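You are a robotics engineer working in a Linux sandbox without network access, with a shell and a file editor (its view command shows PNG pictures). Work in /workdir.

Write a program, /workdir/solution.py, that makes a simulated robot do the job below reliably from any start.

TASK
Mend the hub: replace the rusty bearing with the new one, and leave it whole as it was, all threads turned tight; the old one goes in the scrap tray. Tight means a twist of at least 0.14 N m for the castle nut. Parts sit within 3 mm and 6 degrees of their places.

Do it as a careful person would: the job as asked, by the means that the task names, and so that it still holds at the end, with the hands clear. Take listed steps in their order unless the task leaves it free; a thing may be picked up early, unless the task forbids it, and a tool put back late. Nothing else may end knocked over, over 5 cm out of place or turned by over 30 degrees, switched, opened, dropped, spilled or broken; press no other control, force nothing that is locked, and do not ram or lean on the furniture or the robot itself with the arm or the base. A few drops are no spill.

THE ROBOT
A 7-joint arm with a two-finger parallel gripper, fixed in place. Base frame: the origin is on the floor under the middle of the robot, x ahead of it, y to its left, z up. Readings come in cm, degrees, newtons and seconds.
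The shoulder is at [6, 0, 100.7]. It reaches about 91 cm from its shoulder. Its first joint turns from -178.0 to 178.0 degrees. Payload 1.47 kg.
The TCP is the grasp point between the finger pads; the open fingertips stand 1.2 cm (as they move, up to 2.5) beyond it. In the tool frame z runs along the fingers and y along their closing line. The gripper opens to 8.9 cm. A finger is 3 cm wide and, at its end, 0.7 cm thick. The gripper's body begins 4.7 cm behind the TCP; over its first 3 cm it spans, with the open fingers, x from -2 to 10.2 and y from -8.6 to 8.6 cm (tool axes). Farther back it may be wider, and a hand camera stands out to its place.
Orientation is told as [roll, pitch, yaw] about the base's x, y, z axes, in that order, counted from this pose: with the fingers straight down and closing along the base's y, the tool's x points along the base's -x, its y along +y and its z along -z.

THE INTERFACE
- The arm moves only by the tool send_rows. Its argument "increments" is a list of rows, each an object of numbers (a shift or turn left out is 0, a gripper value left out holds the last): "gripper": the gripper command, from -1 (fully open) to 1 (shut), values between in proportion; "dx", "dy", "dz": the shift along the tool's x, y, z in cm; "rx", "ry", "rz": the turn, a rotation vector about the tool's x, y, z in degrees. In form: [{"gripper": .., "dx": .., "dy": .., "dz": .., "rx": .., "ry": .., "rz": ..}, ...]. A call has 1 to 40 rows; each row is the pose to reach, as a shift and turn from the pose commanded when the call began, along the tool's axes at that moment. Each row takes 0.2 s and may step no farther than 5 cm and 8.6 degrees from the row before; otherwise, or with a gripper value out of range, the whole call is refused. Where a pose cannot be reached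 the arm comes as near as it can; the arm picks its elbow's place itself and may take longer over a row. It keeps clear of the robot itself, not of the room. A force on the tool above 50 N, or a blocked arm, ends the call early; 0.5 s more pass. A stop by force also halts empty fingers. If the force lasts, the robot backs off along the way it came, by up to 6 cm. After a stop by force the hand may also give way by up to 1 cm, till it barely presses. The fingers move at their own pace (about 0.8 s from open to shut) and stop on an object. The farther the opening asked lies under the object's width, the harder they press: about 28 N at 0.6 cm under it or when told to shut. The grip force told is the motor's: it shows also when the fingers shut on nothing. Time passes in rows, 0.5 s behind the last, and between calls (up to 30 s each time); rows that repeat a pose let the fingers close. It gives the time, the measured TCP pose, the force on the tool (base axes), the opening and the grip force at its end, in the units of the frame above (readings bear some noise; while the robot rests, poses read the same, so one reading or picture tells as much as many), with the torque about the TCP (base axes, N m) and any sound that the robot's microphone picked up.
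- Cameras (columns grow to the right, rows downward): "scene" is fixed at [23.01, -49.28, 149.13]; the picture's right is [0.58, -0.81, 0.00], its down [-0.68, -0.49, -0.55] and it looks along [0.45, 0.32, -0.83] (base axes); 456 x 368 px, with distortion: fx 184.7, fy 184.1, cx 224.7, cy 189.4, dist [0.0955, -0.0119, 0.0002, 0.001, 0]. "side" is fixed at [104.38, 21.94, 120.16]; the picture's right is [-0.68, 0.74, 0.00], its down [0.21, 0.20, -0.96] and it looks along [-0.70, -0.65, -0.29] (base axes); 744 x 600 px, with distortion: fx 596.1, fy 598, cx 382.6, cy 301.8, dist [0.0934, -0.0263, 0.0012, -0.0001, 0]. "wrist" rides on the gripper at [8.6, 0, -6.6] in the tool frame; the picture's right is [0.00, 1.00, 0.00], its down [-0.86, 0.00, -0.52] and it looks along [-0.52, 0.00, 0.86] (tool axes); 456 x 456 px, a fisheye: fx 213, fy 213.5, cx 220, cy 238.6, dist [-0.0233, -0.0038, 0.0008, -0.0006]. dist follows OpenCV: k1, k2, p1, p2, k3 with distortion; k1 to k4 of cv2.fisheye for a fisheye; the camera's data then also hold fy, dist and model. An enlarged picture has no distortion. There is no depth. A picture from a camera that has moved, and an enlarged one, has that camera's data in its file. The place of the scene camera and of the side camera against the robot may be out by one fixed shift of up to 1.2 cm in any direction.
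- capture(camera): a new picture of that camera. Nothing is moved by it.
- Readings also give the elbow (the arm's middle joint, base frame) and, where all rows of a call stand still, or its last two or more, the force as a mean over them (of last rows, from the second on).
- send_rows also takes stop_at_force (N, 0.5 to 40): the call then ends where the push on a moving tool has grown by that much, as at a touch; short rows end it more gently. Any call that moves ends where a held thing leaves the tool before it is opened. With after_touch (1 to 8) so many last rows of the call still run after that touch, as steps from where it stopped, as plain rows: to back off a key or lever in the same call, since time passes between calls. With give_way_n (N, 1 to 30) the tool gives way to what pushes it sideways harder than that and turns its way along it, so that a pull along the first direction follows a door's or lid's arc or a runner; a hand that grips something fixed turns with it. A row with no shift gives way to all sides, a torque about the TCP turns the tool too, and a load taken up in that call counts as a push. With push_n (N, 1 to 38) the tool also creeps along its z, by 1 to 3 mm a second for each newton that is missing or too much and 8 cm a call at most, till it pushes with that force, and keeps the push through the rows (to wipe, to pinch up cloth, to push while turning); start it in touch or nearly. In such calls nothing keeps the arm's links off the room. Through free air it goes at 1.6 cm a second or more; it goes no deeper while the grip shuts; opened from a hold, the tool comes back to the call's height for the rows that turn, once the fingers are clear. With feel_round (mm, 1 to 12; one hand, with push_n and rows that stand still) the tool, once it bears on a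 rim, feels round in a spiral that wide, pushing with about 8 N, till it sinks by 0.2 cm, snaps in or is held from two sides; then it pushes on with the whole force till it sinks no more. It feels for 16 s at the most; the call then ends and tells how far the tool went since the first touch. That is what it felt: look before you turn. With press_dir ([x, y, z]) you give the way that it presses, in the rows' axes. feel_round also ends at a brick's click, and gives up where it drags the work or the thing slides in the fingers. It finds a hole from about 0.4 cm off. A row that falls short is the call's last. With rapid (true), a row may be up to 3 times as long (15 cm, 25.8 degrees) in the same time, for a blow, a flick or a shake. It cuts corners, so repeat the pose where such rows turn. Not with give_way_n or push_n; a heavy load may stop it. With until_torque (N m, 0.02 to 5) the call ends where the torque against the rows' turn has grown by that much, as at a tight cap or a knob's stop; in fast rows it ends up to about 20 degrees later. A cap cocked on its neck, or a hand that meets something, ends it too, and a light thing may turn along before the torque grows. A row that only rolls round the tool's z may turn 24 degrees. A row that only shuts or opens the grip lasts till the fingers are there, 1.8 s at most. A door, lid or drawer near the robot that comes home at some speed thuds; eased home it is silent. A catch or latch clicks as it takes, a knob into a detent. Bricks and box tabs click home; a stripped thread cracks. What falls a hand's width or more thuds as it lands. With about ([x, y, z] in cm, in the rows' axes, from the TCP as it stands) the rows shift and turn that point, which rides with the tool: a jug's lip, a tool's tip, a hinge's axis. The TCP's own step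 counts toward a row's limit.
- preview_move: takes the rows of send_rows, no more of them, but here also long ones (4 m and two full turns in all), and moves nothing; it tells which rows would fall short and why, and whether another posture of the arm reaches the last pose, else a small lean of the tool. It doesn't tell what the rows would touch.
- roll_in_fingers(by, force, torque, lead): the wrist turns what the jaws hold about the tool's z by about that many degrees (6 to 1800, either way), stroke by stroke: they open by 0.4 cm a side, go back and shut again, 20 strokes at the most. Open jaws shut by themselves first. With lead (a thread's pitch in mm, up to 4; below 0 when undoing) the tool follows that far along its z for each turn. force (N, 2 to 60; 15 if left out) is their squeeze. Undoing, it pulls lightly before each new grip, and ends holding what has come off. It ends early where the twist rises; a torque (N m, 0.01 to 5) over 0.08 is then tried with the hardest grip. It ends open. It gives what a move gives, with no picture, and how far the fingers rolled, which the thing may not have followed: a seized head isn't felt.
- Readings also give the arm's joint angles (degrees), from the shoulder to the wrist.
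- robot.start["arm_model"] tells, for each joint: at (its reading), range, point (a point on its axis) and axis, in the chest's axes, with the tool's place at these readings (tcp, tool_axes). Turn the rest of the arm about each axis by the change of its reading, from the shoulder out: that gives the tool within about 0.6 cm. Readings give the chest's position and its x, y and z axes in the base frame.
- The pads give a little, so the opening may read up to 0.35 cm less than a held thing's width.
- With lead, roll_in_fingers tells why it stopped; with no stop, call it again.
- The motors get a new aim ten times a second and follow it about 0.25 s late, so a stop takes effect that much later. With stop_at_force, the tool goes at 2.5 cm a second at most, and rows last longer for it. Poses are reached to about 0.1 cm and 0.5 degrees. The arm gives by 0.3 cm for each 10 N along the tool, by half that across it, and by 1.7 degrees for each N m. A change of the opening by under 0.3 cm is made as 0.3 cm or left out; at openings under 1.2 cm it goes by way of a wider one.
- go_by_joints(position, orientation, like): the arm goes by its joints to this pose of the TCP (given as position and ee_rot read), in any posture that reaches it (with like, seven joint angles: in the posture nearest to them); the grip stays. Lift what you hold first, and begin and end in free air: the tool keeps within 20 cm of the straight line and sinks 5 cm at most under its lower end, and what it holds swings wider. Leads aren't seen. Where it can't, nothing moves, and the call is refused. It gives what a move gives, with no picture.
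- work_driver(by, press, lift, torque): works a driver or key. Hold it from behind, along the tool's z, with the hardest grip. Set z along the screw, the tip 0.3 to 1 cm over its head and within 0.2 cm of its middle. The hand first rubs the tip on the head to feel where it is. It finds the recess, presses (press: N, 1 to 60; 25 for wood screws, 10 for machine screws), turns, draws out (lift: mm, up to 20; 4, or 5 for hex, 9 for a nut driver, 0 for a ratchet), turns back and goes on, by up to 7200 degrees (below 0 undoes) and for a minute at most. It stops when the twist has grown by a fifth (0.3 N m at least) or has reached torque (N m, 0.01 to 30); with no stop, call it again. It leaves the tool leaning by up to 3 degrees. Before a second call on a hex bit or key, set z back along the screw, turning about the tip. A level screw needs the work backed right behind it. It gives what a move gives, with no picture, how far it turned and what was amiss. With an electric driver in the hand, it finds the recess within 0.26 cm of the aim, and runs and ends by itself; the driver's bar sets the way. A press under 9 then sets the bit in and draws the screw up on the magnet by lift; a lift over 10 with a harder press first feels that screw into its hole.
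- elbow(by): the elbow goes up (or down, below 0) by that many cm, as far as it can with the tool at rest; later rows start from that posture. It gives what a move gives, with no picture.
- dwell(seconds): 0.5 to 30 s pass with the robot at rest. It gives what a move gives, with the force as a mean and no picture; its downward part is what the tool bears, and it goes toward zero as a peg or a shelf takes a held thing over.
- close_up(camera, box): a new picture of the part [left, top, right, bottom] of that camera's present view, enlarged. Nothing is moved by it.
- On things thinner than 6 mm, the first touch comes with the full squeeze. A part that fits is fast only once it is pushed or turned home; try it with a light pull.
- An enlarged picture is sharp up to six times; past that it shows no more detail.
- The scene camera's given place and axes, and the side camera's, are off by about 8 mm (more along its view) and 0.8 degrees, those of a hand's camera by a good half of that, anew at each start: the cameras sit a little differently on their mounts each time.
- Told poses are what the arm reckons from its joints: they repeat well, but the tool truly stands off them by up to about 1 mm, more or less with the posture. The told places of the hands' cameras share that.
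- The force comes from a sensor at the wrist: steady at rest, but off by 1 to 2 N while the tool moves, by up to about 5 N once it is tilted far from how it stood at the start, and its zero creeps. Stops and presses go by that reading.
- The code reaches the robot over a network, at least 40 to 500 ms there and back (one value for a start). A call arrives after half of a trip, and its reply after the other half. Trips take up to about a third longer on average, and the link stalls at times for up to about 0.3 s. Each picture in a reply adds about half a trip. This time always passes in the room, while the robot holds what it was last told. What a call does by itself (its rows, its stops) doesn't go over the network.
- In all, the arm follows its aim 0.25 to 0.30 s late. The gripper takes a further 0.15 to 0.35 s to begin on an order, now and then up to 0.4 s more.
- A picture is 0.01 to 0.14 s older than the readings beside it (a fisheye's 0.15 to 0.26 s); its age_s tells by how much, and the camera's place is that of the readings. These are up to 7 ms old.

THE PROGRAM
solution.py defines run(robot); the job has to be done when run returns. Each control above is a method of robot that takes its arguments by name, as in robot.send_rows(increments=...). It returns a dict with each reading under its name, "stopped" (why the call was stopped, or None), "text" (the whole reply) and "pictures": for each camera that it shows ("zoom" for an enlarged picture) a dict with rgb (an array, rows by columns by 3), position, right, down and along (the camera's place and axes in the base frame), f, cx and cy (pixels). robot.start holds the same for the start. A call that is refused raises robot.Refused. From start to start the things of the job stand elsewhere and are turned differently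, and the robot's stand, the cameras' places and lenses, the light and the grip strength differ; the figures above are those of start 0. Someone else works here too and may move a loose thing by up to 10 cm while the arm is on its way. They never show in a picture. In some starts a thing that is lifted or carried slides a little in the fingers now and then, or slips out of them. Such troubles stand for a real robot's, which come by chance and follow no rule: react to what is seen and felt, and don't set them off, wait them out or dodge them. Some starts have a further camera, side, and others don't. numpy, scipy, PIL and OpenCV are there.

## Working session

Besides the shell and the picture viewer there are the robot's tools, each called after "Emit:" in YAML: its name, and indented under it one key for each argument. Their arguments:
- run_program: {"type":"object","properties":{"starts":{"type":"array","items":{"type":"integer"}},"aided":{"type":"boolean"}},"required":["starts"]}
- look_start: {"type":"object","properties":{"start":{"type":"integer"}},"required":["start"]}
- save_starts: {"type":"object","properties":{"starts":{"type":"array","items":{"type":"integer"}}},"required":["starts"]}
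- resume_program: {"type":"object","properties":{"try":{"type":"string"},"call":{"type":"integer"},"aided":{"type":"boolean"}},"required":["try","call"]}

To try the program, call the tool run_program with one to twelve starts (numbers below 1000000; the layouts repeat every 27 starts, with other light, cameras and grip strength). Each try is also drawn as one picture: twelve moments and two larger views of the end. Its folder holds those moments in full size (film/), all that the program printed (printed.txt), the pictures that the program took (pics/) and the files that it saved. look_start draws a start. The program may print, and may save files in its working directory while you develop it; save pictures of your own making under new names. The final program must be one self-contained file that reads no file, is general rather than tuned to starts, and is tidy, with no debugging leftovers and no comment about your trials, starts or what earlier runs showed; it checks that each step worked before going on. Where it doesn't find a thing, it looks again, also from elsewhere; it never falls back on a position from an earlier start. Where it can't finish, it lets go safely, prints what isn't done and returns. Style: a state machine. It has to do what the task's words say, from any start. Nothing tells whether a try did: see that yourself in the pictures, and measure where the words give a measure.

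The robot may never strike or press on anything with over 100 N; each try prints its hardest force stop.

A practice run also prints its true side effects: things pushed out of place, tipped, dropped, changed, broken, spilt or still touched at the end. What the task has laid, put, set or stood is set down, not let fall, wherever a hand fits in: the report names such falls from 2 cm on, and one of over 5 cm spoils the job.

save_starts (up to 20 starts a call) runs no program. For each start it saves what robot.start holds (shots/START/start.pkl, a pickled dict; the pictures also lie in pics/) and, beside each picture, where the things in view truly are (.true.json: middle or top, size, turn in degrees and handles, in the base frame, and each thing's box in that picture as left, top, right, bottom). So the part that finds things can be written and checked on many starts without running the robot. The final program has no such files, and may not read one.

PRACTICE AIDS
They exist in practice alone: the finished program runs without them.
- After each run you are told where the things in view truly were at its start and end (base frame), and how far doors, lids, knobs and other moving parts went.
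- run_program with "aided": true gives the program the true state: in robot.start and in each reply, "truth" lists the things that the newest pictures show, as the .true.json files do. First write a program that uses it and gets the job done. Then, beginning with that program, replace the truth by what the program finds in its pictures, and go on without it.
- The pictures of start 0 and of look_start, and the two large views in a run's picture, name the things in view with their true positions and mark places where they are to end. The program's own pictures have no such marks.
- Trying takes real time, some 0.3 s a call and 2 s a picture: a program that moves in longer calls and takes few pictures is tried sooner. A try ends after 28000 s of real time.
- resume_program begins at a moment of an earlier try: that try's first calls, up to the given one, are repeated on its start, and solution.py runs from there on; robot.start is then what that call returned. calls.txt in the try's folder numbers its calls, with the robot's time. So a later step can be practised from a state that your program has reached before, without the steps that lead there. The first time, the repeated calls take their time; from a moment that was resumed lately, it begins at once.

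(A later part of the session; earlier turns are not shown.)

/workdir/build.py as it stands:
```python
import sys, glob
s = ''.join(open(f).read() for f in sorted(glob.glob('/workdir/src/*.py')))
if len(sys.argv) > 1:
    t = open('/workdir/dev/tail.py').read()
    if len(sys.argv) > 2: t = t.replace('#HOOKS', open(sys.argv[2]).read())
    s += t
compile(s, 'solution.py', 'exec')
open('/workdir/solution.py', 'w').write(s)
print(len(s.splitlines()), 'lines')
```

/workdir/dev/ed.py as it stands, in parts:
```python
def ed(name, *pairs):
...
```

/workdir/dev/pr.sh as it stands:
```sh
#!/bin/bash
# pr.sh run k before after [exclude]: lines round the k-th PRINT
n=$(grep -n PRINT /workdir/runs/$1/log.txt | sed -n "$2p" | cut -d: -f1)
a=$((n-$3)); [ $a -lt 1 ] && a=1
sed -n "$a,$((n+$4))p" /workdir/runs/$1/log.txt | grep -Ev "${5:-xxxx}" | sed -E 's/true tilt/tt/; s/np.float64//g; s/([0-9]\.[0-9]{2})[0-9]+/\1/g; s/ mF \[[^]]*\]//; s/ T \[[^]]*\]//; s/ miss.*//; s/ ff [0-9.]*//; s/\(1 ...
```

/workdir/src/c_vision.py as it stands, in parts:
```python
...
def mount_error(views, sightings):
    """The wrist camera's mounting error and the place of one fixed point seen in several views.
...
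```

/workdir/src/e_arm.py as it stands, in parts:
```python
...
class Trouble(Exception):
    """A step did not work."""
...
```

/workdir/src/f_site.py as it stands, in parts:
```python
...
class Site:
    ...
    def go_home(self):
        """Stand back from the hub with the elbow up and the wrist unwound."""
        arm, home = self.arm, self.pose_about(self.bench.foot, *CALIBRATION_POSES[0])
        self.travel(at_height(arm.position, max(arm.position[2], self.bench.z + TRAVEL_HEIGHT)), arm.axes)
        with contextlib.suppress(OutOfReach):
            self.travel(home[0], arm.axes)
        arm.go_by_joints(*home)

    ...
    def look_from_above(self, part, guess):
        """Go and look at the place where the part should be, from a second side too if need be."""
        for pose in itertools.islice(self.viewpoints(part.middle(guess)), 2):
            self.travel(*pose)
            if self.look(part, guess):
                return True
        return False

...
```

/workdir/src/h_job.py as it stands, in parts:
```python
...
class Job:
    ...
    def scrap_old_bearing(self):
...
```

Emit:
run_program:
  starts: [116,117,118,119,120,121,122,123]
  aided: false

```text
start 116: the program ran to its end; ended at 983 s after 482 calls; force stops 0; side effects: none; picture: runs/050_start116/film.png
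truly, at the start (base frame, cm): new bearing middle [48.8, 1.0, 74.8], turned 144.0 degrees; flanged hub body middle [63.0, 20.0, 80.6], turned -90.0 degrees; dust cap middle [63.0, 20.0, 85.5], turned -90.0 degrees; scrap top [64.8, -10.7, 74.4], turned -63.0 degrees; finned cylinder middle [37.0, 10.0, 77.3], turned 0.0 degrees
truly, at the end (base frame, cm): new bearing middle [63.0, 20.0, 78.2], turned 84.0 degrees; flanged hub body middle [63.0, 20.0, 80.6], turned -90.0 degrees; dust cap middle [63.0, 20.0, 85.5], turned -90.0 degrees; rusty bearing middle [64.8, -10.5, 75.2], turned -58.0 degrees; scrap top [64.8, -10.7, 74.4], turned -63.0 degrees; finned cylinder middle [37.0, 10.0, 77.3], turned 0.0 degrees; copper head gasket middle [41.0, 44.0, 74.1], turned -80.0 degrees
The hub is mended.

start 117: the program ran to its end; ended at 1053 s after 470 calls; force stops 0; side effects: none; picture: runs/050_start117/film.png
truly, at the start (base frame, cm): new bearing middle [48.9, -0.3, 74.8], turned 79.0 degrees; flanged hub body middle [63.0, 10.0, 80.6], turned -90.0 degrees; dust cap middle [63.0, 10.0, 85.5], turned -90.0 degrees; scrap top [59.7, -12.0, 74.4], turned 163.0 degrees; finned cylinder middle [37.0, 0.0, 77.3], turned 0.0 degrees; copper head gasket middle [41.0, 34.0, 74.1], turned -80.0 degrees
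truly, at the end (base frame, cm): new bearing middle [63.0, 10.0, 78.2], turned -162.0 degrees; flanged hub body middle [63.1, 10.0, 80.6], turned -91.0 degrees; dust cap middle [63.1, 10.0, 85.5], turned -89.0 degrees; rusty bearing middle [59.7, -11.8, 75.2], turned -30.0 degrees; scrap top [59.7, -12.0, 74.4], turned 163.0 degrees; finned cylinder middle [37.0, 0.0, 77.3], turned 0.0 degrees; copper head gasket middle [41.0, 34.0, 74.1], turned -80.0 degrees
The hub is mended.

start 118: the program ran to its end; ended at 1139 s after 455 calls; force stops 0; side effects: none; picture: runs/050_start118/film.png
truly, at the start (base frame, cm): new bearing middle [43.8, -31.6, 74.8], turned -38.0 degrees; flanged hub body middle [65.8, -30.4, 80.6], turned -135.0 degrees; dust cap middle [65.8, -30.4, 85.5], turned -135.0 degrees; scrap top [55.3, -42.9, 74.4], turned -148.0 degrees; finned cylinder middle [40.3, -19.1, 77.3], turned -45.0 degrees
truly, at the end (base frame, cm): new bearing middle [65.7, -30.4, 78.2], turned -113.0 degrees; flanged hub body middle [65.8, -30.4, 80.6], turned -135.0 degrees; dust cap middle [65.8, -30.4, 85.5], turned -135.0 degrees; rusty bearing middle [55.4, -42.8, 75.2], turned -134.0 degrees; scrap top [55.3, -42.9, 74.4], turned -148.0 degrees; finned cylinder middle [40.3, -19.1, 77.3], turned -45.0 degrees; copper head gasket middle [67.2, 2.2, 74.1], turned -125.0 degrees
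The hub is mended.

start 119: the program ran to its end; ended at 1164 s after 524 calls; force stops 0; side effects: none; picture: runs/050_start119/film.png
truly, at the start (base frame, cm): new bearing middle [12.4, -65.1, 74.8], turned -44.0 degrees; flanged hub body middle [25.0, -63.0, 80.6], turned -180.0 degrees; dust cap middle [25.0, -63.0, 85.5], turned -180.0 degrees; scrap top [-0.4, -55.1, 74.4], turned -15.0 degrees; finned cylinder middle [15.0, -37.0, 77.3], turned -90.0 degrees; copper head gasket middle [49.1, -41.0, 74.1], turned -170.0 degrees
truly, at the end (base frame, cm): new bearing middle [25.1, -63.0, 78.2], turned -44.0 degrees; flanged hub body middle [25.1, -63.1, 80.6], turned -179.0 degrees; dust cap middle [25.1, -63.1, 85.5], turned -151.0 degrees; rusty bearing middle [-0.4, -55.1, 75.2], turned -179.0 degrees; scrap top [-0.4, -55.1, 74.4], turned -15.0 degrees; finned cylinder middle [15.0, -37.0, 77.3], turned -90.0 degrees; copper head gasket middle [49.1, -41.0, 74.1], turned -170.0 degrees
The hub is mended.

start 120: the program ran to its end; ended at 1055 s after 456 calls; force stops 0; side effects: none; picture: runs/050_start120/film.png
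truly, at the start (base frame, cm): new bearing middle [53.7, 5.4, 74.8], turned 170.0 degrees; flanged hub body middle [63.0, 20.0, 80.6], turned -90.0 degrees; dust cap middle [63.0, 20.0, 85.5], turned -90.0 degrees; scrap top [68.5, 4.4, 74.4], turned 59.0 degrees; finned cylinder middle [37.0, 10.0, 77.3], turned 0.0 degrees
truly, at the end (base frame, cm): new bearing middle [63.0, 20.0, 78.2], turned 110.0 degrees; flanged hub body middle [63.0, 20.0, 80.6], turned -90.0 degrees; dust cap middle [63.0, 20.0, 85.5], turned -90.0 degrees; rusty bearing middle [68.4, 4.5, 75.2], turned -120.0 degrees; scrap top [68.5, 4.4, 74.4], turned 59.0 degrees; finned cylinder middle [37.0, 10.0, 77.3], turned 0.0 degrees; copper head gasket middle [41.0, 44.0, 74.1], turned -80.0 degrees
The hub is mended.

start 121: the program ran to its end; ended at 1466 s after 680 calls; force stops 0; side effects: none; picture: runs/050_start121/film.png
truly, at the start (base frame, cm): new bearing middle [39.8, -40.1, 74.8], turned 76.0 degrees; flanged hub body middle [58.7, -37.5, 80.6], turned -135.0 degrees; dust cap middle [58.7, -37.5, 85.5], turned -135.0 degrees; scrap top [48.5, -49.2, 74.4], turned 116.0 degrees; finned cylinder middle [33.2, -26.2, 77.3], turned -45.0 degrees
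truly, at the end (base frame, cm): new bearing middle [58.7, -37.5, 78.2], turned 75.0 degrees; flanged hub body middle [58.8, -37.5, 80.6], turned -137.0 degrees; dust cap middle [58.8, -37.5, 85.5], turned -144.0 degrees; rusty bearing middle [48.5, -49.3, 75.2], turned -75.0 degrees; scrap top [48.5, -49.2, 74.4], turned 116.0 degrees; finned cylinder middle [33.2, -26.2, 77.3], turned -45.0 degrees; copper head gasket middle [60.1, -4.9, 74.1], turned -125.0 degrees
Trouble with lifting the hub off: the part slipped out of the fingers
Trouble with putting the castle nut back: the part slipped out of the fingers
The hub is mended.

start 122: the program ran to its end; ended at 1016 s after 470 calls; force stops 0; side effects: none; picture: runs/050_start122/film.png
truly, at the start (base frame, cm): new bearing middle [56.6, -21.2, 74.8], turned 90.0 degrees; flanged hub body middle [69.3, -26.9, 80.6], turned -135.0 degrees; dust cap middle [69.3, -26.9, 85.5], turned -135.0 degrees; scrap top [47.7, -42.9, 74.4], turned -140.0 degrees
truly, at the end (base frame, cm): new bearing middle [69.3, -26.8, 78.2], turned 164.0 degrees; flanged hub body middle [69.4, -26.9, 80.6], turned -135.0 degrees; dust cap middle [69.4, -26.9, 85.5], turned -136.0 degrees; rusty bearing middle [48.0, -43.0, 75.2], turned -134.0 degrees; scrap top [47.7, -42.9, 74.4], turned -140.0 degrees; finned cylinder middle [43.8, -15.6, 77.3], turned -45.0 degrees; copper head gasket middle [70.7, 5.7, 74.1], turned -125.0 degrees
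The hub is mended.

start 123: the program ran to its end; ended at 999 s after 467 calls; force stops 0; side effects: none; picture: runs/050_start123/film.png
truly, at the start (base frame, cm): new bearing middle [59.4, 11.4, 74.8], turned -65.0 degrees; flanged hub body middle [68.0, 25.0, 80.6], turned -90.0 degrees; dust cap middle [68.0, 25.0, 85.5], turned -90.0 degrees; scrap top [67.2, -3.3, 74.4], turned -42.0 degrees; finned cylinder middle [42.0, 15.0, 77.3], turned 0.0 degrees; copper head gasket middle [46.0, 49.0, 74.1], turned -80.0 degrees
truly, at the end (base frame, cm): new bearing middle [68.1, 25.0, 78.2], turned -126.0 degrees; flanged hub body middle [68.1, 25.0, 80.6], turned -90.0 degrees; dust cap middle [68.1, 25.0, 85.5], turned -90.0 degrees; rusty bearing middle [67.2, -3.3, 75.2], turned -29.0 degrees; scrap top [67.2, -3.3, 74.4], turned -42.0 degrees; finned cylinder middle [42.0, 15.0, 77.3], turned 0.0 degrees; copper head gasket middle [46.0, 49.0, 74.1], turned -80.0 degrees
The hub is mended.
```

View /workdir/runs/050_start121/film.png

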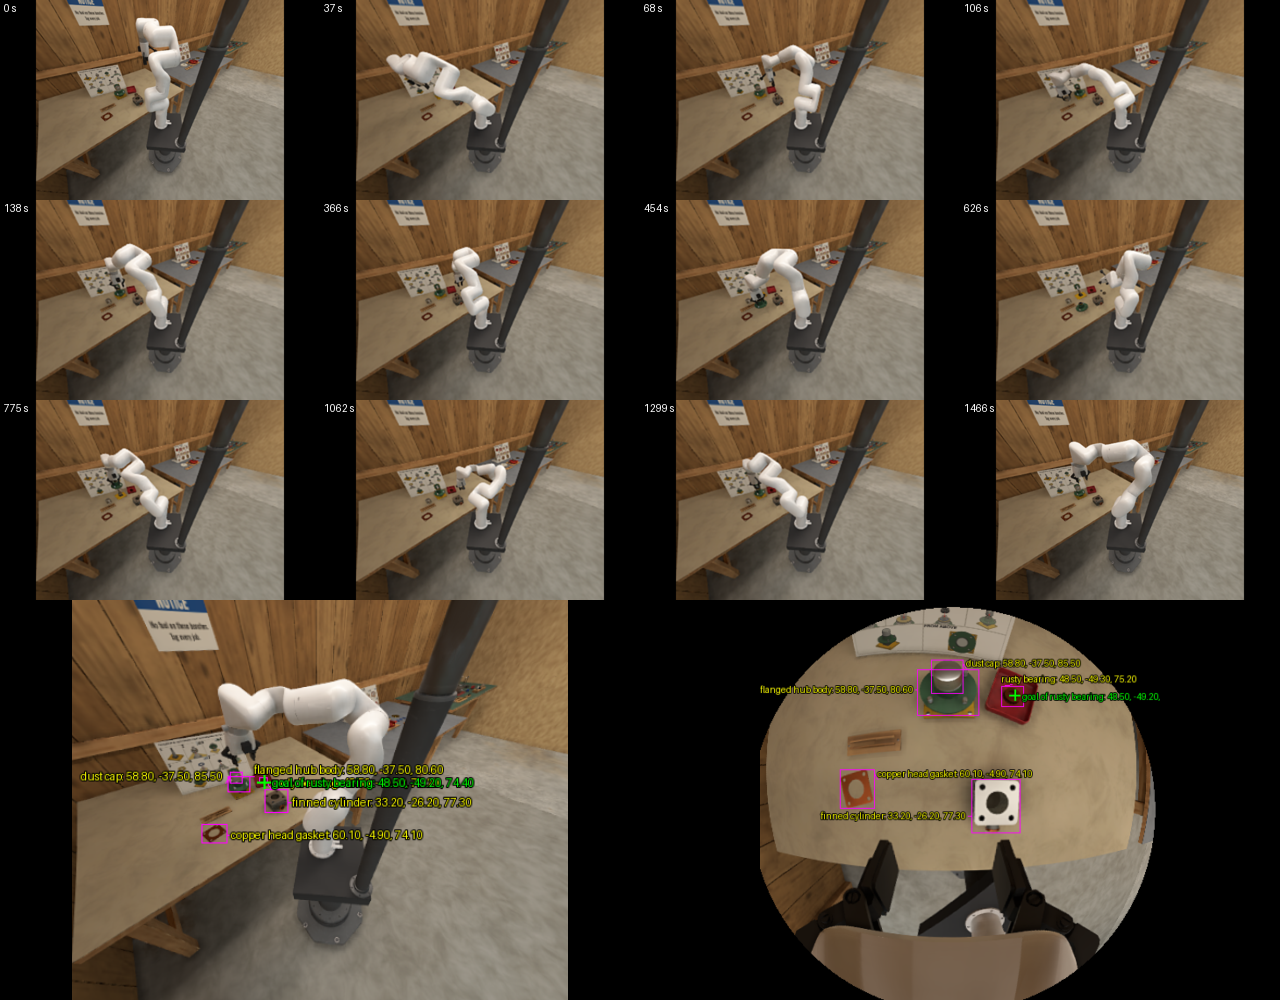

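```bash
cd /workdir; W=200 dev/pr.sh 050_start121 1 14 6; echo ......; W=200 dev/pr.sh 050_start121 2 10 3; echo; for r in runs/050_*; do echo $r; grep -h "roll" $r/log.txt | sed -E 's/.*(rolled|stopped)/\1/' | cut -c1-150; done
```

```text
 send 6 7 t: 378.2 p [58.73,-37.63,89.67] r [0.1,-0.1,134.9] F [0.2,0.5,-0.2] w 6.99 
 fit best hub s 0.49 [ 58.58 -37.48 77.37] moved [-0.12 0.07 -0.11] tilt 0 yaw -45 #34
 send 2 t: 381.3 p [58.62,-37.55,89.68] r [0.1,0.0,134.9] F [0.0,0.5,-0.2] w 6.99 
 send 4 t: 382.8 p [58.62,-37.44,89.72] r [0.1,0.0,134.9] F [-0.1,1.0,-0.1] w 6.99 
 send 4 t: 384.4 p [58.52,-37.55,89.59] r [0.1,-0.1,134.9] F [0.3,0.9,-0.7] w 6.99 
 send 4 t: 385.9 p [58.59,-37.44,89.68] r [-0.2,0.3,135.4] F [0.2,0.6,-0.5] w 6.99 
 send 14 4 t: 389.5 p [58.65,-37.43,83.6] r [-0.2,0.3,135.4] F [0.1,0.7,-0.2] w 6.99 
 send 8 3 t: 391.8 p [58.65,-37.4,82.52] r [-0.2,0.2,135.4] F [0.5,0.7,-0.1] w 6.99 
 send 4 t: 393.3 p [58.66,-37.52,82.64] r [0.2,-0.1,134.9] F [-0.1,0.8,-0.6] w 6.99 
 send 4 t: 394.9 p [58.53,-37.43,82.55] r [-0.6,-0.1,134.9] F [0.0,0.6,-0.5] w 6.99 
 send 4 t: 396.5 p [58.53,-37.5,82.55] r [0.2,-0.1,135.4] F [0.0,0.9,-0.2] w 6.99 
 send 3 t: 398.8 p [58.55,-37.48,82.57] r [0.1,-0.1,135.4] F [0.4,0.8,0.0] w 5.49 
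 > lift t 398.8
 send 10 t: 400.7 p [58.54,-37.5,91.51] r [0.1,0.1,135.4] F [-0.2,0.6,-0.5] w 4.64 stopped in row 7: the held thing left the tool; the commanded pose is now the measured one 
PRINT Trouble with lifting the hub off: the part slipped out of the fingers
STATE recover the part slipped out of the fingers t 400.7
 > let_go t 400.7
 send 3 t: 402.3 p [58.53,-37.5,91.51] r [0.1,0.0,135.4] F [-0.1,0.8,-0.6] w 5.84 
 send 2 t: 403.4 p [58.53,-37.48,92.09] r [0.1,0.0,135.4] F [-0.1,0.9,-0.8] w 5.84 
 > go_home t 403.4
 send 2 t: 404.6 p [58.54,-37.48,92.08] r [0.1,0.0,135.4] F [0.1,0.7,-0.8] w 5.84 
......
 send 3 t: 875.4 p [35.27,-49.16,76.86] r [-0.1,-0.1,134.7] F [0.0,0.8,0.1] w 2.41 
 > lift t 875.4
 send 5 t: 877.2 p [35.28,-49.12,81.82] r [-0.1,-0.1,134.7] F [0.1,0.9,-0.7] w 2.41 
 fit check_grasp nut s 0.26 [ 35.32 -49.14 79.07] moved [0.01 0.01 0.03] tilt 0 yaw -15 #81
 fit check_grasp nut s 0.33 [ 35.21 -49.02 78.91] moved [-0.12 0.12 -0.17] tilt 0 yaw -15 #81
 fit check_grasp nut s 0.33 [ 35.21 -49.02 78.92] moved [-0.11 0.12 -0.15] tilt 0 yaw -15 #81
 fit check_grasp nut s 0.33 [ 35.2 -49.02 78.92] moved [-0.12 0.13 -0.16] tilt 1 yaw -15 #81
 > mount [ 58.69 -37.5 74.09] 12.4 t 878.5
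 > descend [ 58.69 -37.5 86.49] -44.97 [1] (0, 0) t 878.5
 send 29 t: 885.0 p [55.55,-39.2,91.42] r [0.0,0.0,134.7] F [-0.1,0.8,-0.2] w 1.64 stopped in row 26: the held thing left the tool; the commanded pose is now the measured one 
PRINT Trouble with putting the castle nut back: the part slipped out of the fingers
STATE recover the part slipped out of the fingers t 885.0
 > let_go t 885.0
 send 3 t: 886.5 p [55.55,-39.2,91.41] r [0.0,0.0,134.7] F [0.1,0.8,-0.2] w 2.83 

runs/050_start116
rolled: -920.0 strokes: 6 
rolled: -720.0 strokes: 5 
stopped: it has come off its thread and is still held 
rolled: 360.0 strokes: 4 
rolled: 1050.0 strokes: 7 
stopped: the twist at the wrist rose to the torque asked for 
runs/050_start117
rolled: -890.0 strokes: 6 
rolled: -930.0 strokes: 6 
stopped: it has come off its thread and is still held 
rolled: 360.0 strokes: 3 
rolled: 1080.0 strokes: 7 
stopped: the twist at the wrist rose to the torque asked for 
runs/050_start118
rolled: -910.0 strokes: 6 
rolled: -710.0 strokes: 5 
stopped: it has come off its thread and is still held 
rolled: 360.0 strokes: 4 
rolled: 1050.0 strokes: 7 
stopped: the twist at the wrist rose to the torque asked for 
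runs/050_start119
rolled: -910.0 strokes: 6 
rolled: -710.0 strokes: 5 
stopped: it has come off its thread and is still held 
rolled: 360.0 strokes: 4 
rolled: 1050.0 strokes: 7 
stopped: the twist at the wrist rose to the torque asked for 
runs/050_start120
rolled: -920.0 strokes: 6 
rolled: -720.0 strokes: 5 
stopped: it has come off its thread and is still held 
rolled: 360.0 strokes: 4 
rolled: 1050.0 strokes: 7 
stopped: the twist at the wrist rose to the torque asked for 
runs/050_start121
rolled: -890.0 strokes: 6 
rolled: -730.0 strokes: 5 
stopped: it has come off its thread and is still held 
rolled: 360.0 strokes: 4 
rolled: 1070.0 strokes: 7 
stopped: the twist at the wrist rose to the torque asked for 
runs/050_start122
rolled: -910.0 strokes: 6 
rolled: -720.0 strokes: 5 
stopped: it has come off its thread and is still held 
rolled: 360.0 strokes: 4 
rolled: 1040.0 strokes: 7 
stopped: the twist at the wrist rose to the torque asked for 
runs/050_start123
rolled: -920.0 strokes: 6 
rolled: -710.0 strokes: 5 
stopped: it has come off its thread and is still held 
rolled: 360.0 strokes: 4 
rolled: 1040.0 strokes: 7 
stopped: the twist at the wrist rose to the torque asked for 
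```

```bash
cd /workdir; cat dev/ed.py; cat dev/h_hub.py; cat dev/slips.py; python dev/slips.py | tail -25
```

```text
def ed(name, *pairs):
    import glob
    p = name if name.startswith('/') else glob.glob(f'/workdir/src/{name}*')[0]
    s = open(p).read()
    for a, b in zip(pairs[::2], pairs[1::2]):
        if isinstance(a, tuple):
            i = s.index(a[0]); j = s.index(a[1], i) if a[1] else len(s); s = s[:i] + b + s[j:]
        else:
            assert s.count(a) == 1, (s.count(a), a)
            s = s.replace(a, b)
    open(p, 'w').write(s)
ATTEMPTS = 12
RATE = dict(cap=0.05, nut=0.05, brg=0.04)
MAXDROP = dict(cap=2, nut=2, brg=4)
RATE = dict(hub=0.0); MAXDROP = dict(hub=1)
def want(job, part, steps):
    return part is job.site.hub and job.hands.held_pose().tilt < 10 and len(steps) > 14 and np.linalg.norm(steps[-1][0][:2]) > 10
RNG = [None]; NDROP = collections.Counter()
_send = Arm.send
def send(self, steps, guard=None):
    job = J[0]
    if RNG[0] is None: RNG[0] = np.random.default_rng(int(self.first_view.rgb.sum()))
    part = job and job.hands.held
    if part and self.held_width:
        k = SN[id(part.shape)]
        dist = np.linalg.norm(steps[-1][0]); high = part.lowest(job.hands.held_pose()) - job.site.bench.z
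        if NDROP[k] < MAXDROP.get(k, 0) and want(job, part, steps):
            n = RNG[0].integers(2, 11)
            NDROP[k] += 1
            rows = [self.row(*s) for s in steps[:min(n + 2, 36)]]
            g = 1 - 2 * (self.held_width + 0.7) / FULL_OPENING
            for r in rows[n - 1:]: r['gripper'] = g
            rows += [rows[-1]] * 4
            self.note(self.robot.send_rows(increments=rows), resync=True)
            self.opening = self.held_width + 0.7
            p = job.hands.held_pose()
            self.note(self.robot.dwell(seconds=3)); self.robot.capture(camera='scene')
            t = min((TRUTH[n] for n in TN[id(part.shape)] if n in TRUTH and (k != 'brg' or n == part.name)), key=lambda t: 0, default={})
            print('DROP', part.name, 'from h %.1f r %.1f' % (part.lowest(p) - job.site.bench.z, apart(p.origin, job.site.bench.foot)), 'went', np.array(t.get('centre', [0, 0, 0])) - at_height(p.origin, job.site.bench.z), 'tilt', t.get('tilt'), 't', self.reply['t'])
            raise Slipped('injected')
    return _send(self, steps, guard)
Arm.send = send
_print = print
def print(*a):
    if 'injected' in str(a[0]): log('PRINT', *a)
    else: _print(*a)
import glob, re, os
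n = 0; rows = []
for f in sorted(glob.glob('/workdir/runs/*/log.txt')):
    L = open(f).read().splitlines()
    run = f.split('/')[-2]
    inj = any('DROP' in l for l in L)
    if not any('STATE' in l for l in L) or inj: continue
    n += 1
    done = any('is mended' in l for l in L)
    foot = None; part = None
    for i, l in enumerate(L):
        m = re.search(r'foot \[([^\]]*)\]', l)
        if m: foot = [float(x) for x in m.group(1).split()]
        m = re.search(r'> pick ([a-z ]+)', l)
        if m: part = m.group(1).strip()
        if 'PRINT' in l and 'slipped' in l:
            s = next(x for x in L[i::-1] if x.startswith('  send'))
            p = [float(x) for x in re.search(r' p \[([^\]]*)\]', s).group(1).split(',')]
            print(run, part, l[19:45].split(':')[0], 'tcp h %.1f r %.1f' % (p[2] - 74, ((p[0]-foot[0])**2 + (p[1]-foot[1])**2)**.5), 'OK' if done else 'FAIL')
print(n, 'runs')
028_start11 new bearing seating the new bearing tcp h 10.5 r 12.3 FAIL
028_start8 castle nut unscrewing the castle nut tcp h 18.0 r 13.2 FAIL
028_start9 castle nut putting the castle nut bac tcp h 13.6 r 16.3 OK
030_start11 castle nut unscrewing the castle nut tcp h 14.8 r 11.2 OK
030_start14 dust cap taking the dust cap off tcp h 20.8 r 24.0 FAIL
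030_start26 rusty bearing laying the rusty bearing i tcp h 19.5 r 28.9 OK
030_start8 castle nut putting the castle nut bac tcp h 18.1 r 8.6 OK
033_start13 hub putting the hub back tcp h 10.2 r 22.9 OK
033_start16 hub lifting the hub off tcp h 10.3 r 22.6 OK
033_start2 rusty bearing laying the rusty bearing i tcp h 14.0 r 0.9 OK
034_start23 rusty bearing laying the rusty bearing i tcp h 13.8 r 9.1 OK
038_start14 new bearing seating the new bearing tcp h 8.5 r 9.9 OK
038_start14 new bearing seating the new bearing tcp h 16.4 r 5.6 OK
038_start20 hub lifting the hub off tcp h 16.8 r 0.1 OK
039_start111 dust cap taking the dust cap off tcp h 8.4 r 22.1 OK
050_start121 hub lifting the hub off tcp h 17.5 r 0.1 OK
050_start121 castle nut putting the castle nut bac tcp h 17.4 r 3.6 OK
59 runs
```

```bash
cd /workdir/dev; cat > /tmp/e.py <<'E'
from ed import ed
ed('f_',
"""        error, flange, miss = mount_error(close, sightings)
        if len(close) < 5 or miss > 0.12:
            raise Trouble('the views of the hub do not agree')
""",
"""        if len(close) < 5:
            raise Trouble('too few views show the hub')
        error, flange, miss = mount_error(close, sightings)
        if miss > 0.12:
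            raise Trouble('the views of the hub do not agree')
""")
ed('h_',
"""             'stand_clear': 'the last look'}""",
"""             'finish': 'making sure that the rusty bearing is still in the tray'}""",
"""steps[steps.index(self.STEPS[state]):-1]""", """steps[steps.index(self.STEPS[state]):]""",
("""        return 'stand_clear'""", """

def run(robot)"""),
"""        return 'finish'

    def finish(self):
        site, old = self.site, self.site.old_bearing
        if old.pose:
            site.look_from_above(old, old.pose)
        self.scrap_old_bearing()
        site.go_home()
        return 'done'
""")
E
PYTHONPATH=. python /tmp/e.py; cd ..; tail -22 src/h_job.py; python build.py dev dev/h_hub.py
```

```text
        axis = site.hub.pose.origin if site.look(site.hub, site.seat_pose(site.hub, site.heading)) else site.bench.foot
        hands.fetch(cap)
        hands.mount(axis, cap.seat)
        arm.move(arm.position - 2 * UP, step=0.1, guard=CAP_PUSH)
        clicked = 'snap' in arm.reply['text']
        hands.release()
        site.look_from_above(cap, site.seat_pose(cap))
        if not (clicked and site.seated(cap)):
            raise Trouble(f'the {cap.name} has not clicked home')
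        return 'finish'

    def finish(self):
        site, old = self.site, self.site.old_bearing
        if old.pose:
            site.look_from_above(old, old.pose)
        self.scrap_old_bearing()
        site.go_home()
        return 'done'


def run(robot):
    Job(robot).run()
1902 lines
```

Emit:
run_program:
  starts: [2,4,6,8,10,12,16,18]
  aided: true

```text
start 2: the program ran to its end; ended at 1852 s after 1013 calls; force stops 0; side effects: none; picture: runs/051_start2/film.png
truly, at the start (base frame, cm): new bearing middle [56.4, -12.6, 74.8], turned 94.0 degrees; flanged hub body middle [63.0, 5.0, 80.6], turned -90.0 degrees; dust cap middle [63.0, 5.0, 85.5], turned -90.0 degrees; scrap top [68.1, -23.1, 74.4], turned -99.0 degrees; finned cylinder middle [37.0, -5.0, 77.3], turned 0.0 degrees; copper head gasket middle [41.0, 29.0, 74.1], turned -80.0 degrees
truly, at the end (base frame, cm): new bearing middle [63.1, 5.0, 78.2], turned 78.0 degrees; flanged hub body middle [63.1, 4.9, 80.6], turned 179.0 degrees; outer bearing middle [63.0, 4.9, 84.0], turned 178.0 degrees; spindle washer middle [55.1, 4.1, 74.1], turned -84.0 degrees; toothed lock washer middle [54.5, 8.1, 74.1], turned -152.0 degrees; castle nut middle [63.3, -8.9, 74.8], turned 90.0 degrees; dust cap middle [47.2, 11.5, 76.2], turned -89.0 degrees; rusty bearing middle [68.3, -23.2, 75.2], turned -89.0 degrees; scrap top [68.1, -23.1, 74.4], turned -99.0 degrees; finned cylinder middle [37.0, -5.0, 77.3], turned 0.0 degrees; copper head gasket middle [41.0, 29.0, 74.1], turned -80.0 degrees
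DROP hub from h 13.0 r 9.3 went [ 0.27 -1.01  3.51] tilt 10 t 397.5
Trouble with putting the outer bearing and the washers back: the fingers did not close on the spindle washer
Trouble with putting the outer bearing and the washers back: the fingers were stopped above the spindle washer
Trouble with putting the outer bearing and the washers back: the arm was stopped: stopped in row 3: the held thing left the tool; the commanded pose is now the measured one
Trouble with putting the outer bearing and the washers back: the fingers were stopped above the spindle washer
Trouble with putting the outer bearing and the washers back: the fingers were stopped above the spindle washer
Trouble with putting the outer bearing and the washers back: the fingers were stopped above the spindle washer
Trouble with putting the outer bearing and the washers back: the fingers were stopped above the spindle washer
Trouble with putting the outer bearing and the washers back: the fingers were stopped above the spindle washer
Trouble with putting the outer bearing and the washers back: the fingers were stopped above the spindle washer
Trouble with putting the outer bearing and the washers back: the fingers were stopped above the spindle washer
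Trouble with putting the outer bearing and the washers back: the fingers did not close on the spindle washer
Trouble with putting the outer bearing and the washers back: the fingers were stopped above the spindle washer
Not done: putting the outer bearing and the washers back; putting the castle nut back; tightening the castle nut; pressing the dust cap on; making sure that the rusty bearing is still in the tray

start 4: the program ran to its end; ended at 1804 s after 941 calls; force stops 0; side effects: none; picture: runs/051_start4/film.png
truly, at the start (base frame, cm): new bearing middle [35.8, -45.8, 74.8], turned 92.0 degrees; flanged hub body middle [62.2, -33.9, 80.6], turned -135.0 degrees; dust cap middle [62.2, -33.9, 85.5], turned -135.0 degrees; scrap top [49.2, -53.6, 74.4], turned -132.0 degrees; finned cylinder middle [36.8, -22.6, 77.3], turned -45.0 degrees
truly, at the end (base frame, cm): new bearing middle [35.8, -45.8, 74.8], turned 92.0 degrees; flanged hub body middle [45.4, -21.4, 78.3], turned 132.0 degrees; outer bearing middle [56.4, -22.6, 74.8], turned -144.0 degrees; spindle washer middle [43.2, -28.4, 74.1], turned -19.0 degrees; toothed lock washer middle [44.7, -0.8, 74.1], turned -70.0 degrees; castle nut middle [69.4, -21.5, 74.8], turned 45.0 degrees; dust cap middle [48.2, -34.9, 76.2], turned -136.0 degrees; rusty bearing middle [62.2, -33.9, 78.2], turned -135.0 degrees; scrap top [49.2, -53.6, 74.4], turned -132.0 degrees; finned cylinder middle [36.1, -22.8, 77.3], turned -50.0 degrees; copper head gasket middle [63.7, -1.4, 74.1], turned -125.0 degrees
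DROP hub from h 13.0 r 6.6 went [-6.97  8.91  3.14] tilt 180 t 388.8
Trouble with lifting the hub off: the hub does not stay where it is seen
Trouble with lifting the hub off: the hub does not stay where it is seen
Trouble with lifting the hub off: the hub does not stay where it is seen
Trouble with lifting the hub off: something is under the hub
Trouble with lifting the hub off: something is under the hub
Trouble with lifting the hub off: the hub does not stay where it is seen
Trouble with lifting the hub off: something is under the hub
Trouble with lifting the hub off: something is under the hub
Trouble with lifting the hub off: the hub does not stay where it is seen
Trouble with lifting the hub off: the hub does not stay where it is seen
Trouble with lifting the hub off: the part slipped out of the fingers
Not done: lifting the hub off; laying the rusty bearing in the scrap tray; seating the new bearing; putting the hub back; putting the outer bearing and the washers back; putting the castle nut back; tightening the castle nut; pressing the dust cap on; making sure that the rusty bearing is still in the tray

start 6: the program ran to its end; ended at 1440 s after 667 calls; force stops 0; side effects: none; picture: runs/051_start6/film.png
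truly, at the start (base frame, cm): new bearing middle [65.6, 17.2, 74.8], turned -65.0 degrees; flanged hub body middle [63.0, 30.0, 80.6], turned -90.0 degrees; dust cap middle [63.0, 30.0, 85.5], turned -90.0 degrees; scrap top [58.9, 5.8, 74.4], turned 85.0 degrees
truly, at the end (base frame, cm): new bearing middle [65.6, 17.2, 74.8], turned -65.0 degrees; flanged hub body middle [27.4, 33.9, 77.9], turned 64.0 degrees; outer bearing middle [40.1, 39.8, 75.9], turned -139.0 degrees; spindle washer middle [40.3, 26.8, 74.1], turned -113.0 degrees; toothed lock washer middle [39.9, 31.1, 74.1], turned -67.0 degrees; castle nut middle [54.2, 23.4, 74.8], turned 90.0 degrees; dust cap middle [72.1, 8.9, 76.2], turned -90.0 degrees; rusty bearing middle [63.1, 29.9, 78.2], turned -91.0 degrees; scrap top [58.9, 5.8, 74.4], turned 85.0 degrees; finned cylinder middle [37.0, 20.0, 77.3], turned 0.0 degrees; copper head gasket middle [41.0, 54.0, 74.1], turned -80.0 degrees
DROP hub from h 14.4 r 4.9 went [-15.96   5.     3.17] tilt 180 t 403.8
Trouble with lifting the hub off: something is under the hub
Trouble with lifting the hub off: the hub does not stay where it is seen
Trouble with lifting the hub off: a pose is out of reach
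Trouble with getting clear: a pose is out of reach
Trouble with lifting the hub off: a pose is out of reach
Trouble with lifting the hub off: the part slipped out of the fingers
Trouble with lifting the hub off: the hub does not stay where it is seen
Trouble with lifting the hub off: a pose is out of reach
Trouble with getting clear: a pose is out of reach
Trouble with lifting the hub off: a pose is out of reach
Trouble with lifting the hub off: the hub was not found
Trouble with lifting the hub off: the hub was not found
Trouble with lifting the hub off: the hub was not found
Not done: lifting the hub off; laying the rusty bearing in the scrap tray; seating the new bearing; putting the hub back; putting the outer bearing and the washers back; putting the castle nut back; tightening the castle nut; pressing the dust cap on; making sure that the rusty bearing is still in the tray

start 8: the program ran to its end; ended at 2851 s after 1353 calls; force stops 0; side effects: none; picture: runs/051_start8/film.png
truly, at the start (base frame, cm): new bearing middle [48.8, 1.0, 74.8], turned 144.0 degrees; flanged hub body middle [63.0, 20.0, 80.6], turned -90.0 degrees; dust cap middle [63.0, 20.0, 85.5], turned -90.0 degrees; scrap top [64.8, -10.7, 74.4], turned -63.0 degrees; copper head gasket middle [41.0, 44.0, 74.1], turned -80.0 degrees; finned cylinder middle [37.0, 10.0, 77.3], turned 0.0 degrees
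truly, at the end (base frame, cm): new bearing middle [48.8, 1.0, 74.8], turned 144.0 degrees; flanged hub body middle [65.5, 7.0, 77.2], turned 21.0 degrees; outer bearing middle [40.0, 20.1, 74.8], turned -67.0 degrees; spindle washer middle [30.5, 29.3, 74.1], turned 28.0 degrees; toothed lock washer middle [37.6, 32.0, 74.1], turned 84.0 degrees; castle nut middle [53.7, 10.5, 74.8], turned 90.0 degrees; dust cap middle [62.5, 35.5, 76.2], turned -90.0 degrees; rusty bearing middle [62.9, 20.0, 78.2], turned -90.0 degrees; scrap top [64.8, -10.7, 74.4], turned -63.0 degrees; finned cylinder middle [37.0, 10.0, 77.3], turned 0.0 degrees; copper head gasket middle [41.0, 44.0, 74.1], turned -80.0 degrees
DROP hub from h 14.4 r 4.8 went [-12.34   1.31   3.92] tilt 132 t 412.3
Trouble with lifting the hub off: something is under the hub
Trouble with lifting the hub off: the hub does not stay where it is seen
Trouble with lifting the hub off: the hub was not found
Trouble with lifting the hub off: the part slipped out of the fingers
Trouble with lifting the hub off: the part slipped out of the fingers
Trouble with lifting the hub off: something is under the hub
Trouble with lifting the hub off: a pose is out of reach
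Trouble with getting clear: a pose is out of reach
Trouble with lifting the hub off: a pose is out of reach
Trouble with lifting the hub off: the hub does not stay where it is seen
Trouble with lifting the hub off: the part slipped out of the fingers
Trouble with lifting the hub off: the hub does not stay where it is seen
Not done: lifting the hub off; laying the rusty bearing in the scrap tray; seating the new bearing; putting the hub back; putting the outer bearing and the washers back; putting the castle nut back; tightening the castle nut; pressing the dust cap on; making sure that the rusty bearing is still in the tray

start 10: the program ran to its end; ended at 2484 s after 1617 calls; force stops 0; side effects: none; picture: runs/051_start10/film.png
truly, at the start (base frame, cm): new bearing middle [43.8, -31.6, 74.8], turned -38.0 degrees; flanged hub body middle [65.8, -30.4, 80.6], turned -135.0 degrees; dust cap middle [65.8, -30.4, 85.5], turned -135.0 degrees; scrap top [55.3, -42.9, 74.4], turned -148.0 degrees; finned cylinder middle [40.3, -19.1, 77.3], turned -45.0 degrees
truly, at the end (base frame, cm): new bearing middle [65.8, -30.4, 78.2], turned -114.0 degrees; flanged hub body middle [65.8, -30.4, 80.6], turned -136.0 degrees; outer bearing middle [65.8, -30.4, 84.0], turned -116.0 degrees; spindle washer middle [65.2, -33.9, 81.5], turned 139.0 degrees; toothed lock washer middle [68.8, -37.9, 74.1], turned 93.0 degrees; castle nut middle [42.4, -40.3, 74.8], turned 45.0 degrees; dust cap middle [54.4, -27.9, 76.2], turned -135.0 degrees; rusty bearing middle [55.3, -42.8, 75.2], turned -134.0 degrees; scrap top [55.3, -42.9, 74.4], turned -148.0 degrees; finned cylinder middle [40.3, -19.1, 77.3], turned -45.0 degrees; copper head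 gasket middle [67.2, 2.2, 74.1], turned -125.0 degrees
DROP hub from h 11.6 r 9.5 went [-0.04  0.01  3.22] tilt 0 t 380.0
Trouble with lifting the hub off: the part slipped out of the fingers
Trouble with putting the outer bearing and the washers back: the spindle washer was not found
Trouble with putting the outer bearing and the washers back: the spindle washer was not found
Trouble with putting the outer bearing and the washers back: the spindle washer was not found
Trouble with putting the outer bearing and the washers back: the spindle washer was not found
Trouble with putting the outer bearing and the washers back: the spindle washer was not found
Trouble with putting the outer bearing and the washers back: the spindle washer was not found
Trouble with putting the outer bearing and the washers back: the spindle washer was not found
Trouble with putting the outer bearing and the washers back: the spindle washer was not found
Trouble with putting the outer bearing and the washers back: the spindle washer was not found
Trouble with putting the outer bearing and the washers back: the spindle washer was not found
Trouble with putting the outer bearing and the washers back: the spindle washer was not found
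Trouble with putting the outer bearing and the washers back: the spindle washer was not found
Not done: putting the outer bearing and the washers back; putting the castle nut back; tightening the castle nut; pressing the dust cap on; making sure that the rusty bearing is still in the tray

start 12: the program ran to its end; ended at 1550 s after 723 calls; force stops 0; side effects: th outer on the floor; picture: runs/051_start12/film.png
truly, at the start (base frame, cm): new bearing middle [53.7, 5.4, 74.8], turned 170.0 degrees; flanged hub body middle [63.0, 20.0, 80.6], turned -90.0 degrees; dust cap middle [63.0, 20.0, 85.5], turned -90.0 degrees; scrap top [68.5, 4.4, 74.4], turned 59.0 degrees; finned cylinder middle [37.0, 10.0, 77.3], turned 0.0 degrees
truly, at the end (base frame, cm): new bearing middle [53.7, 5.4, 74.8], turned 170.0 degrees; flanged hub body middle [25.1, 14.5, 77.2], turned 55.0 degrees; spindle washer middle [39.3, 19.7, 74.1], turned -94.0 degrees; toothed lock washer middle [23.5, 22.5, 74.1], turned 91.0 degrees; castle nut middle [57.9, -3.6, 74.8], turned 90.0 degrees; dust cap middle [62.5, 35.5, 76.2], turned -90.0 degrees; rusty bearing middle [63.0, 20.0, 78.2], turned -89.0 degrees; scrap top [68.5, 4.4, 74.4], turned 59.0 degrees; finned cylinder middle [37.2, 9.7, 77.3], turned 1.0 degrees; copper head gasket middle [41.0, 44.0, 74.1], turned -80.0 degrees
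DROP hub from h 14.5 r 4.9 went [-33.17  -6.98   3.36] tilt 0 t 385.8
Trouble with lifting the hub off: the hub was not found
Trouble with lifting the hub off: the hub was not found
Trouble with lifting the hub off: the hub was not found
Trouble with lifting the hub off: the hub was not found
Trouble with lifting the hub off: the hub was not found
Trouble with lifting the hub off: the hub was not found
Trouble with lifting the hub off: the hub was not found
Trouble with lifting the hub off: the hub was not found
Trouble with lifting the hub off: the hub was not found
Trouble with lifting the hub off: the hub was not found
Trouble with lifting the hub off: the hub was not found
Not done: lifting the hub off; laying the rusty bearing in the scrap tray; seating the new bearing; putting the hub back; putting the outer bearing and the washers back; putting the castle nut back; tightening the castle nut; pressing the dust cap on; making sure that the rusty bearing is still in the tray

start 16: the program ran to its end; ended at 1183 s after 527 calls; force stops 0; side effects: none; picture: runs/051_start16/film.png
truly, at the start (base frame, cm): new bearing middle [50.1, -47.4, 74.8], turned 62.0 degrees; flanged hub body middle [62.2, -41.0, 80.6], turned -135.0 degrees; dust cap middle [62.2, -41.0, 85.5], turned -135.0 degrees; scrap top [31.0, -52.5, 74.4], turned 135.0 degrees
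truly, at the end (base frame, cm): new bearing middle [62.2, -41.0, 78.2], turned 122.0 degrees; flanged hub body middle [62.3, -40.9, 80.6], turned 135.0 degrees; dust cap middle [62.3, -40.9, 85.5], turned -135.0 degrees; rusty bearing middle [31.3, -52.6, 75.2], turned -46.0 degrees; scrap top [31.0, -52.5, 74.4], turned 135.0 degrees; finned cylinder middle [36.8, -29.7, 77.3], turned -45.0 degrees; copper head gasket middle [63.7, -8.4, 74.1], turned -125.0 degrees
DROP hub from h 9.9 r 10.5 went [ 0.39 -0.83  3.15] tilt 0 t 438.4
The hub is mended.

start 18: the program ran to its end; ended at 1626 s after 749 calls; force stops 0; side effects: none; picture: runs/051_start18/film.png
truly, at the start (base frame, cm): new bearing middle [48.1, -7.6, 74.8], turned -155.0 degrees; flanged hub body middle [63.0, 25.0, 80.6], turned -90.0 degrees; dust cap middle [63.0, 25.0, 85.5], turned -90.0 degrees; scrap top [64.3, 1.1, 74.4], turned -131.0 degrees; finned cylinder middle [37.0, 15.0, 77.3], turned 0.0 degrees
truly, at the end (base frame, cm): new bearing middle [48.1, -7.6, 74.8], turned -155.0 degrees; flanged hub body middle [75.5, 12.7, 77.2], turned -179.0 degrees; outer bearing middle [38.0, 26.4, 74.8], turned -139.0 degrees; spindle washer middle [41.8, 28.9, 74.1], turned -127.0 degrees; toothed lock washer middle [32.5, 30.1, 74.1], turned -42.0 degrees; castle nut middle [60.8, 39.1, 74.8], turned 90.0 degrees; dust cap middle [52.6, 15.0, 76.2], turned -91.0 degrees; rusty bearing middle [63.0, 24.9, 78.2], turned -90.0 degrees; scrap top [64.3, 1.1, 74.4], turned -131.0 degrees; finned cylinder middle [37.0, 15.0, 77.3], turned 0.0 degrees; copper head gasket middle [41.0, 49.0, 74.1], turned -80.0 degrees
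DROP hub from h 14.5 r 3.0 went [-22.94   5.31   4.  ] tilt 131 t 400.1
Trouble with lifting the hub off: something is under the hub
Trouble with getting clear: the part slipped out of the fingers
Trouble with lifting the hub off: the part slipped out of the fingers
Trouble with lifting the hub off: the hub was not found
Trouble with lifting the hub off: the hub was not found
Trouble with lifting the hub off: the hub was not found
Trouble with lifting the hub off: the hub was not found
Trouble with lifting the hub off: the hub was not found
Trouble with lifting the hub off: the hub was not found
Trouble with lifting the hub off: the hub was not found
Trouble with lifting the hub off: the hub was not found
Trouble with lifting the hub off: the hub was not found
Not done: lifting the hub off; laying the rusty bearing in the scrap tray; seating the new bearing; putting the hub back; putting the outer bearing and the washers back; putting the castle nut back; tightening the castle nut; pressing the dust cap on; making sure that the rusty bearing is still in the tray
```

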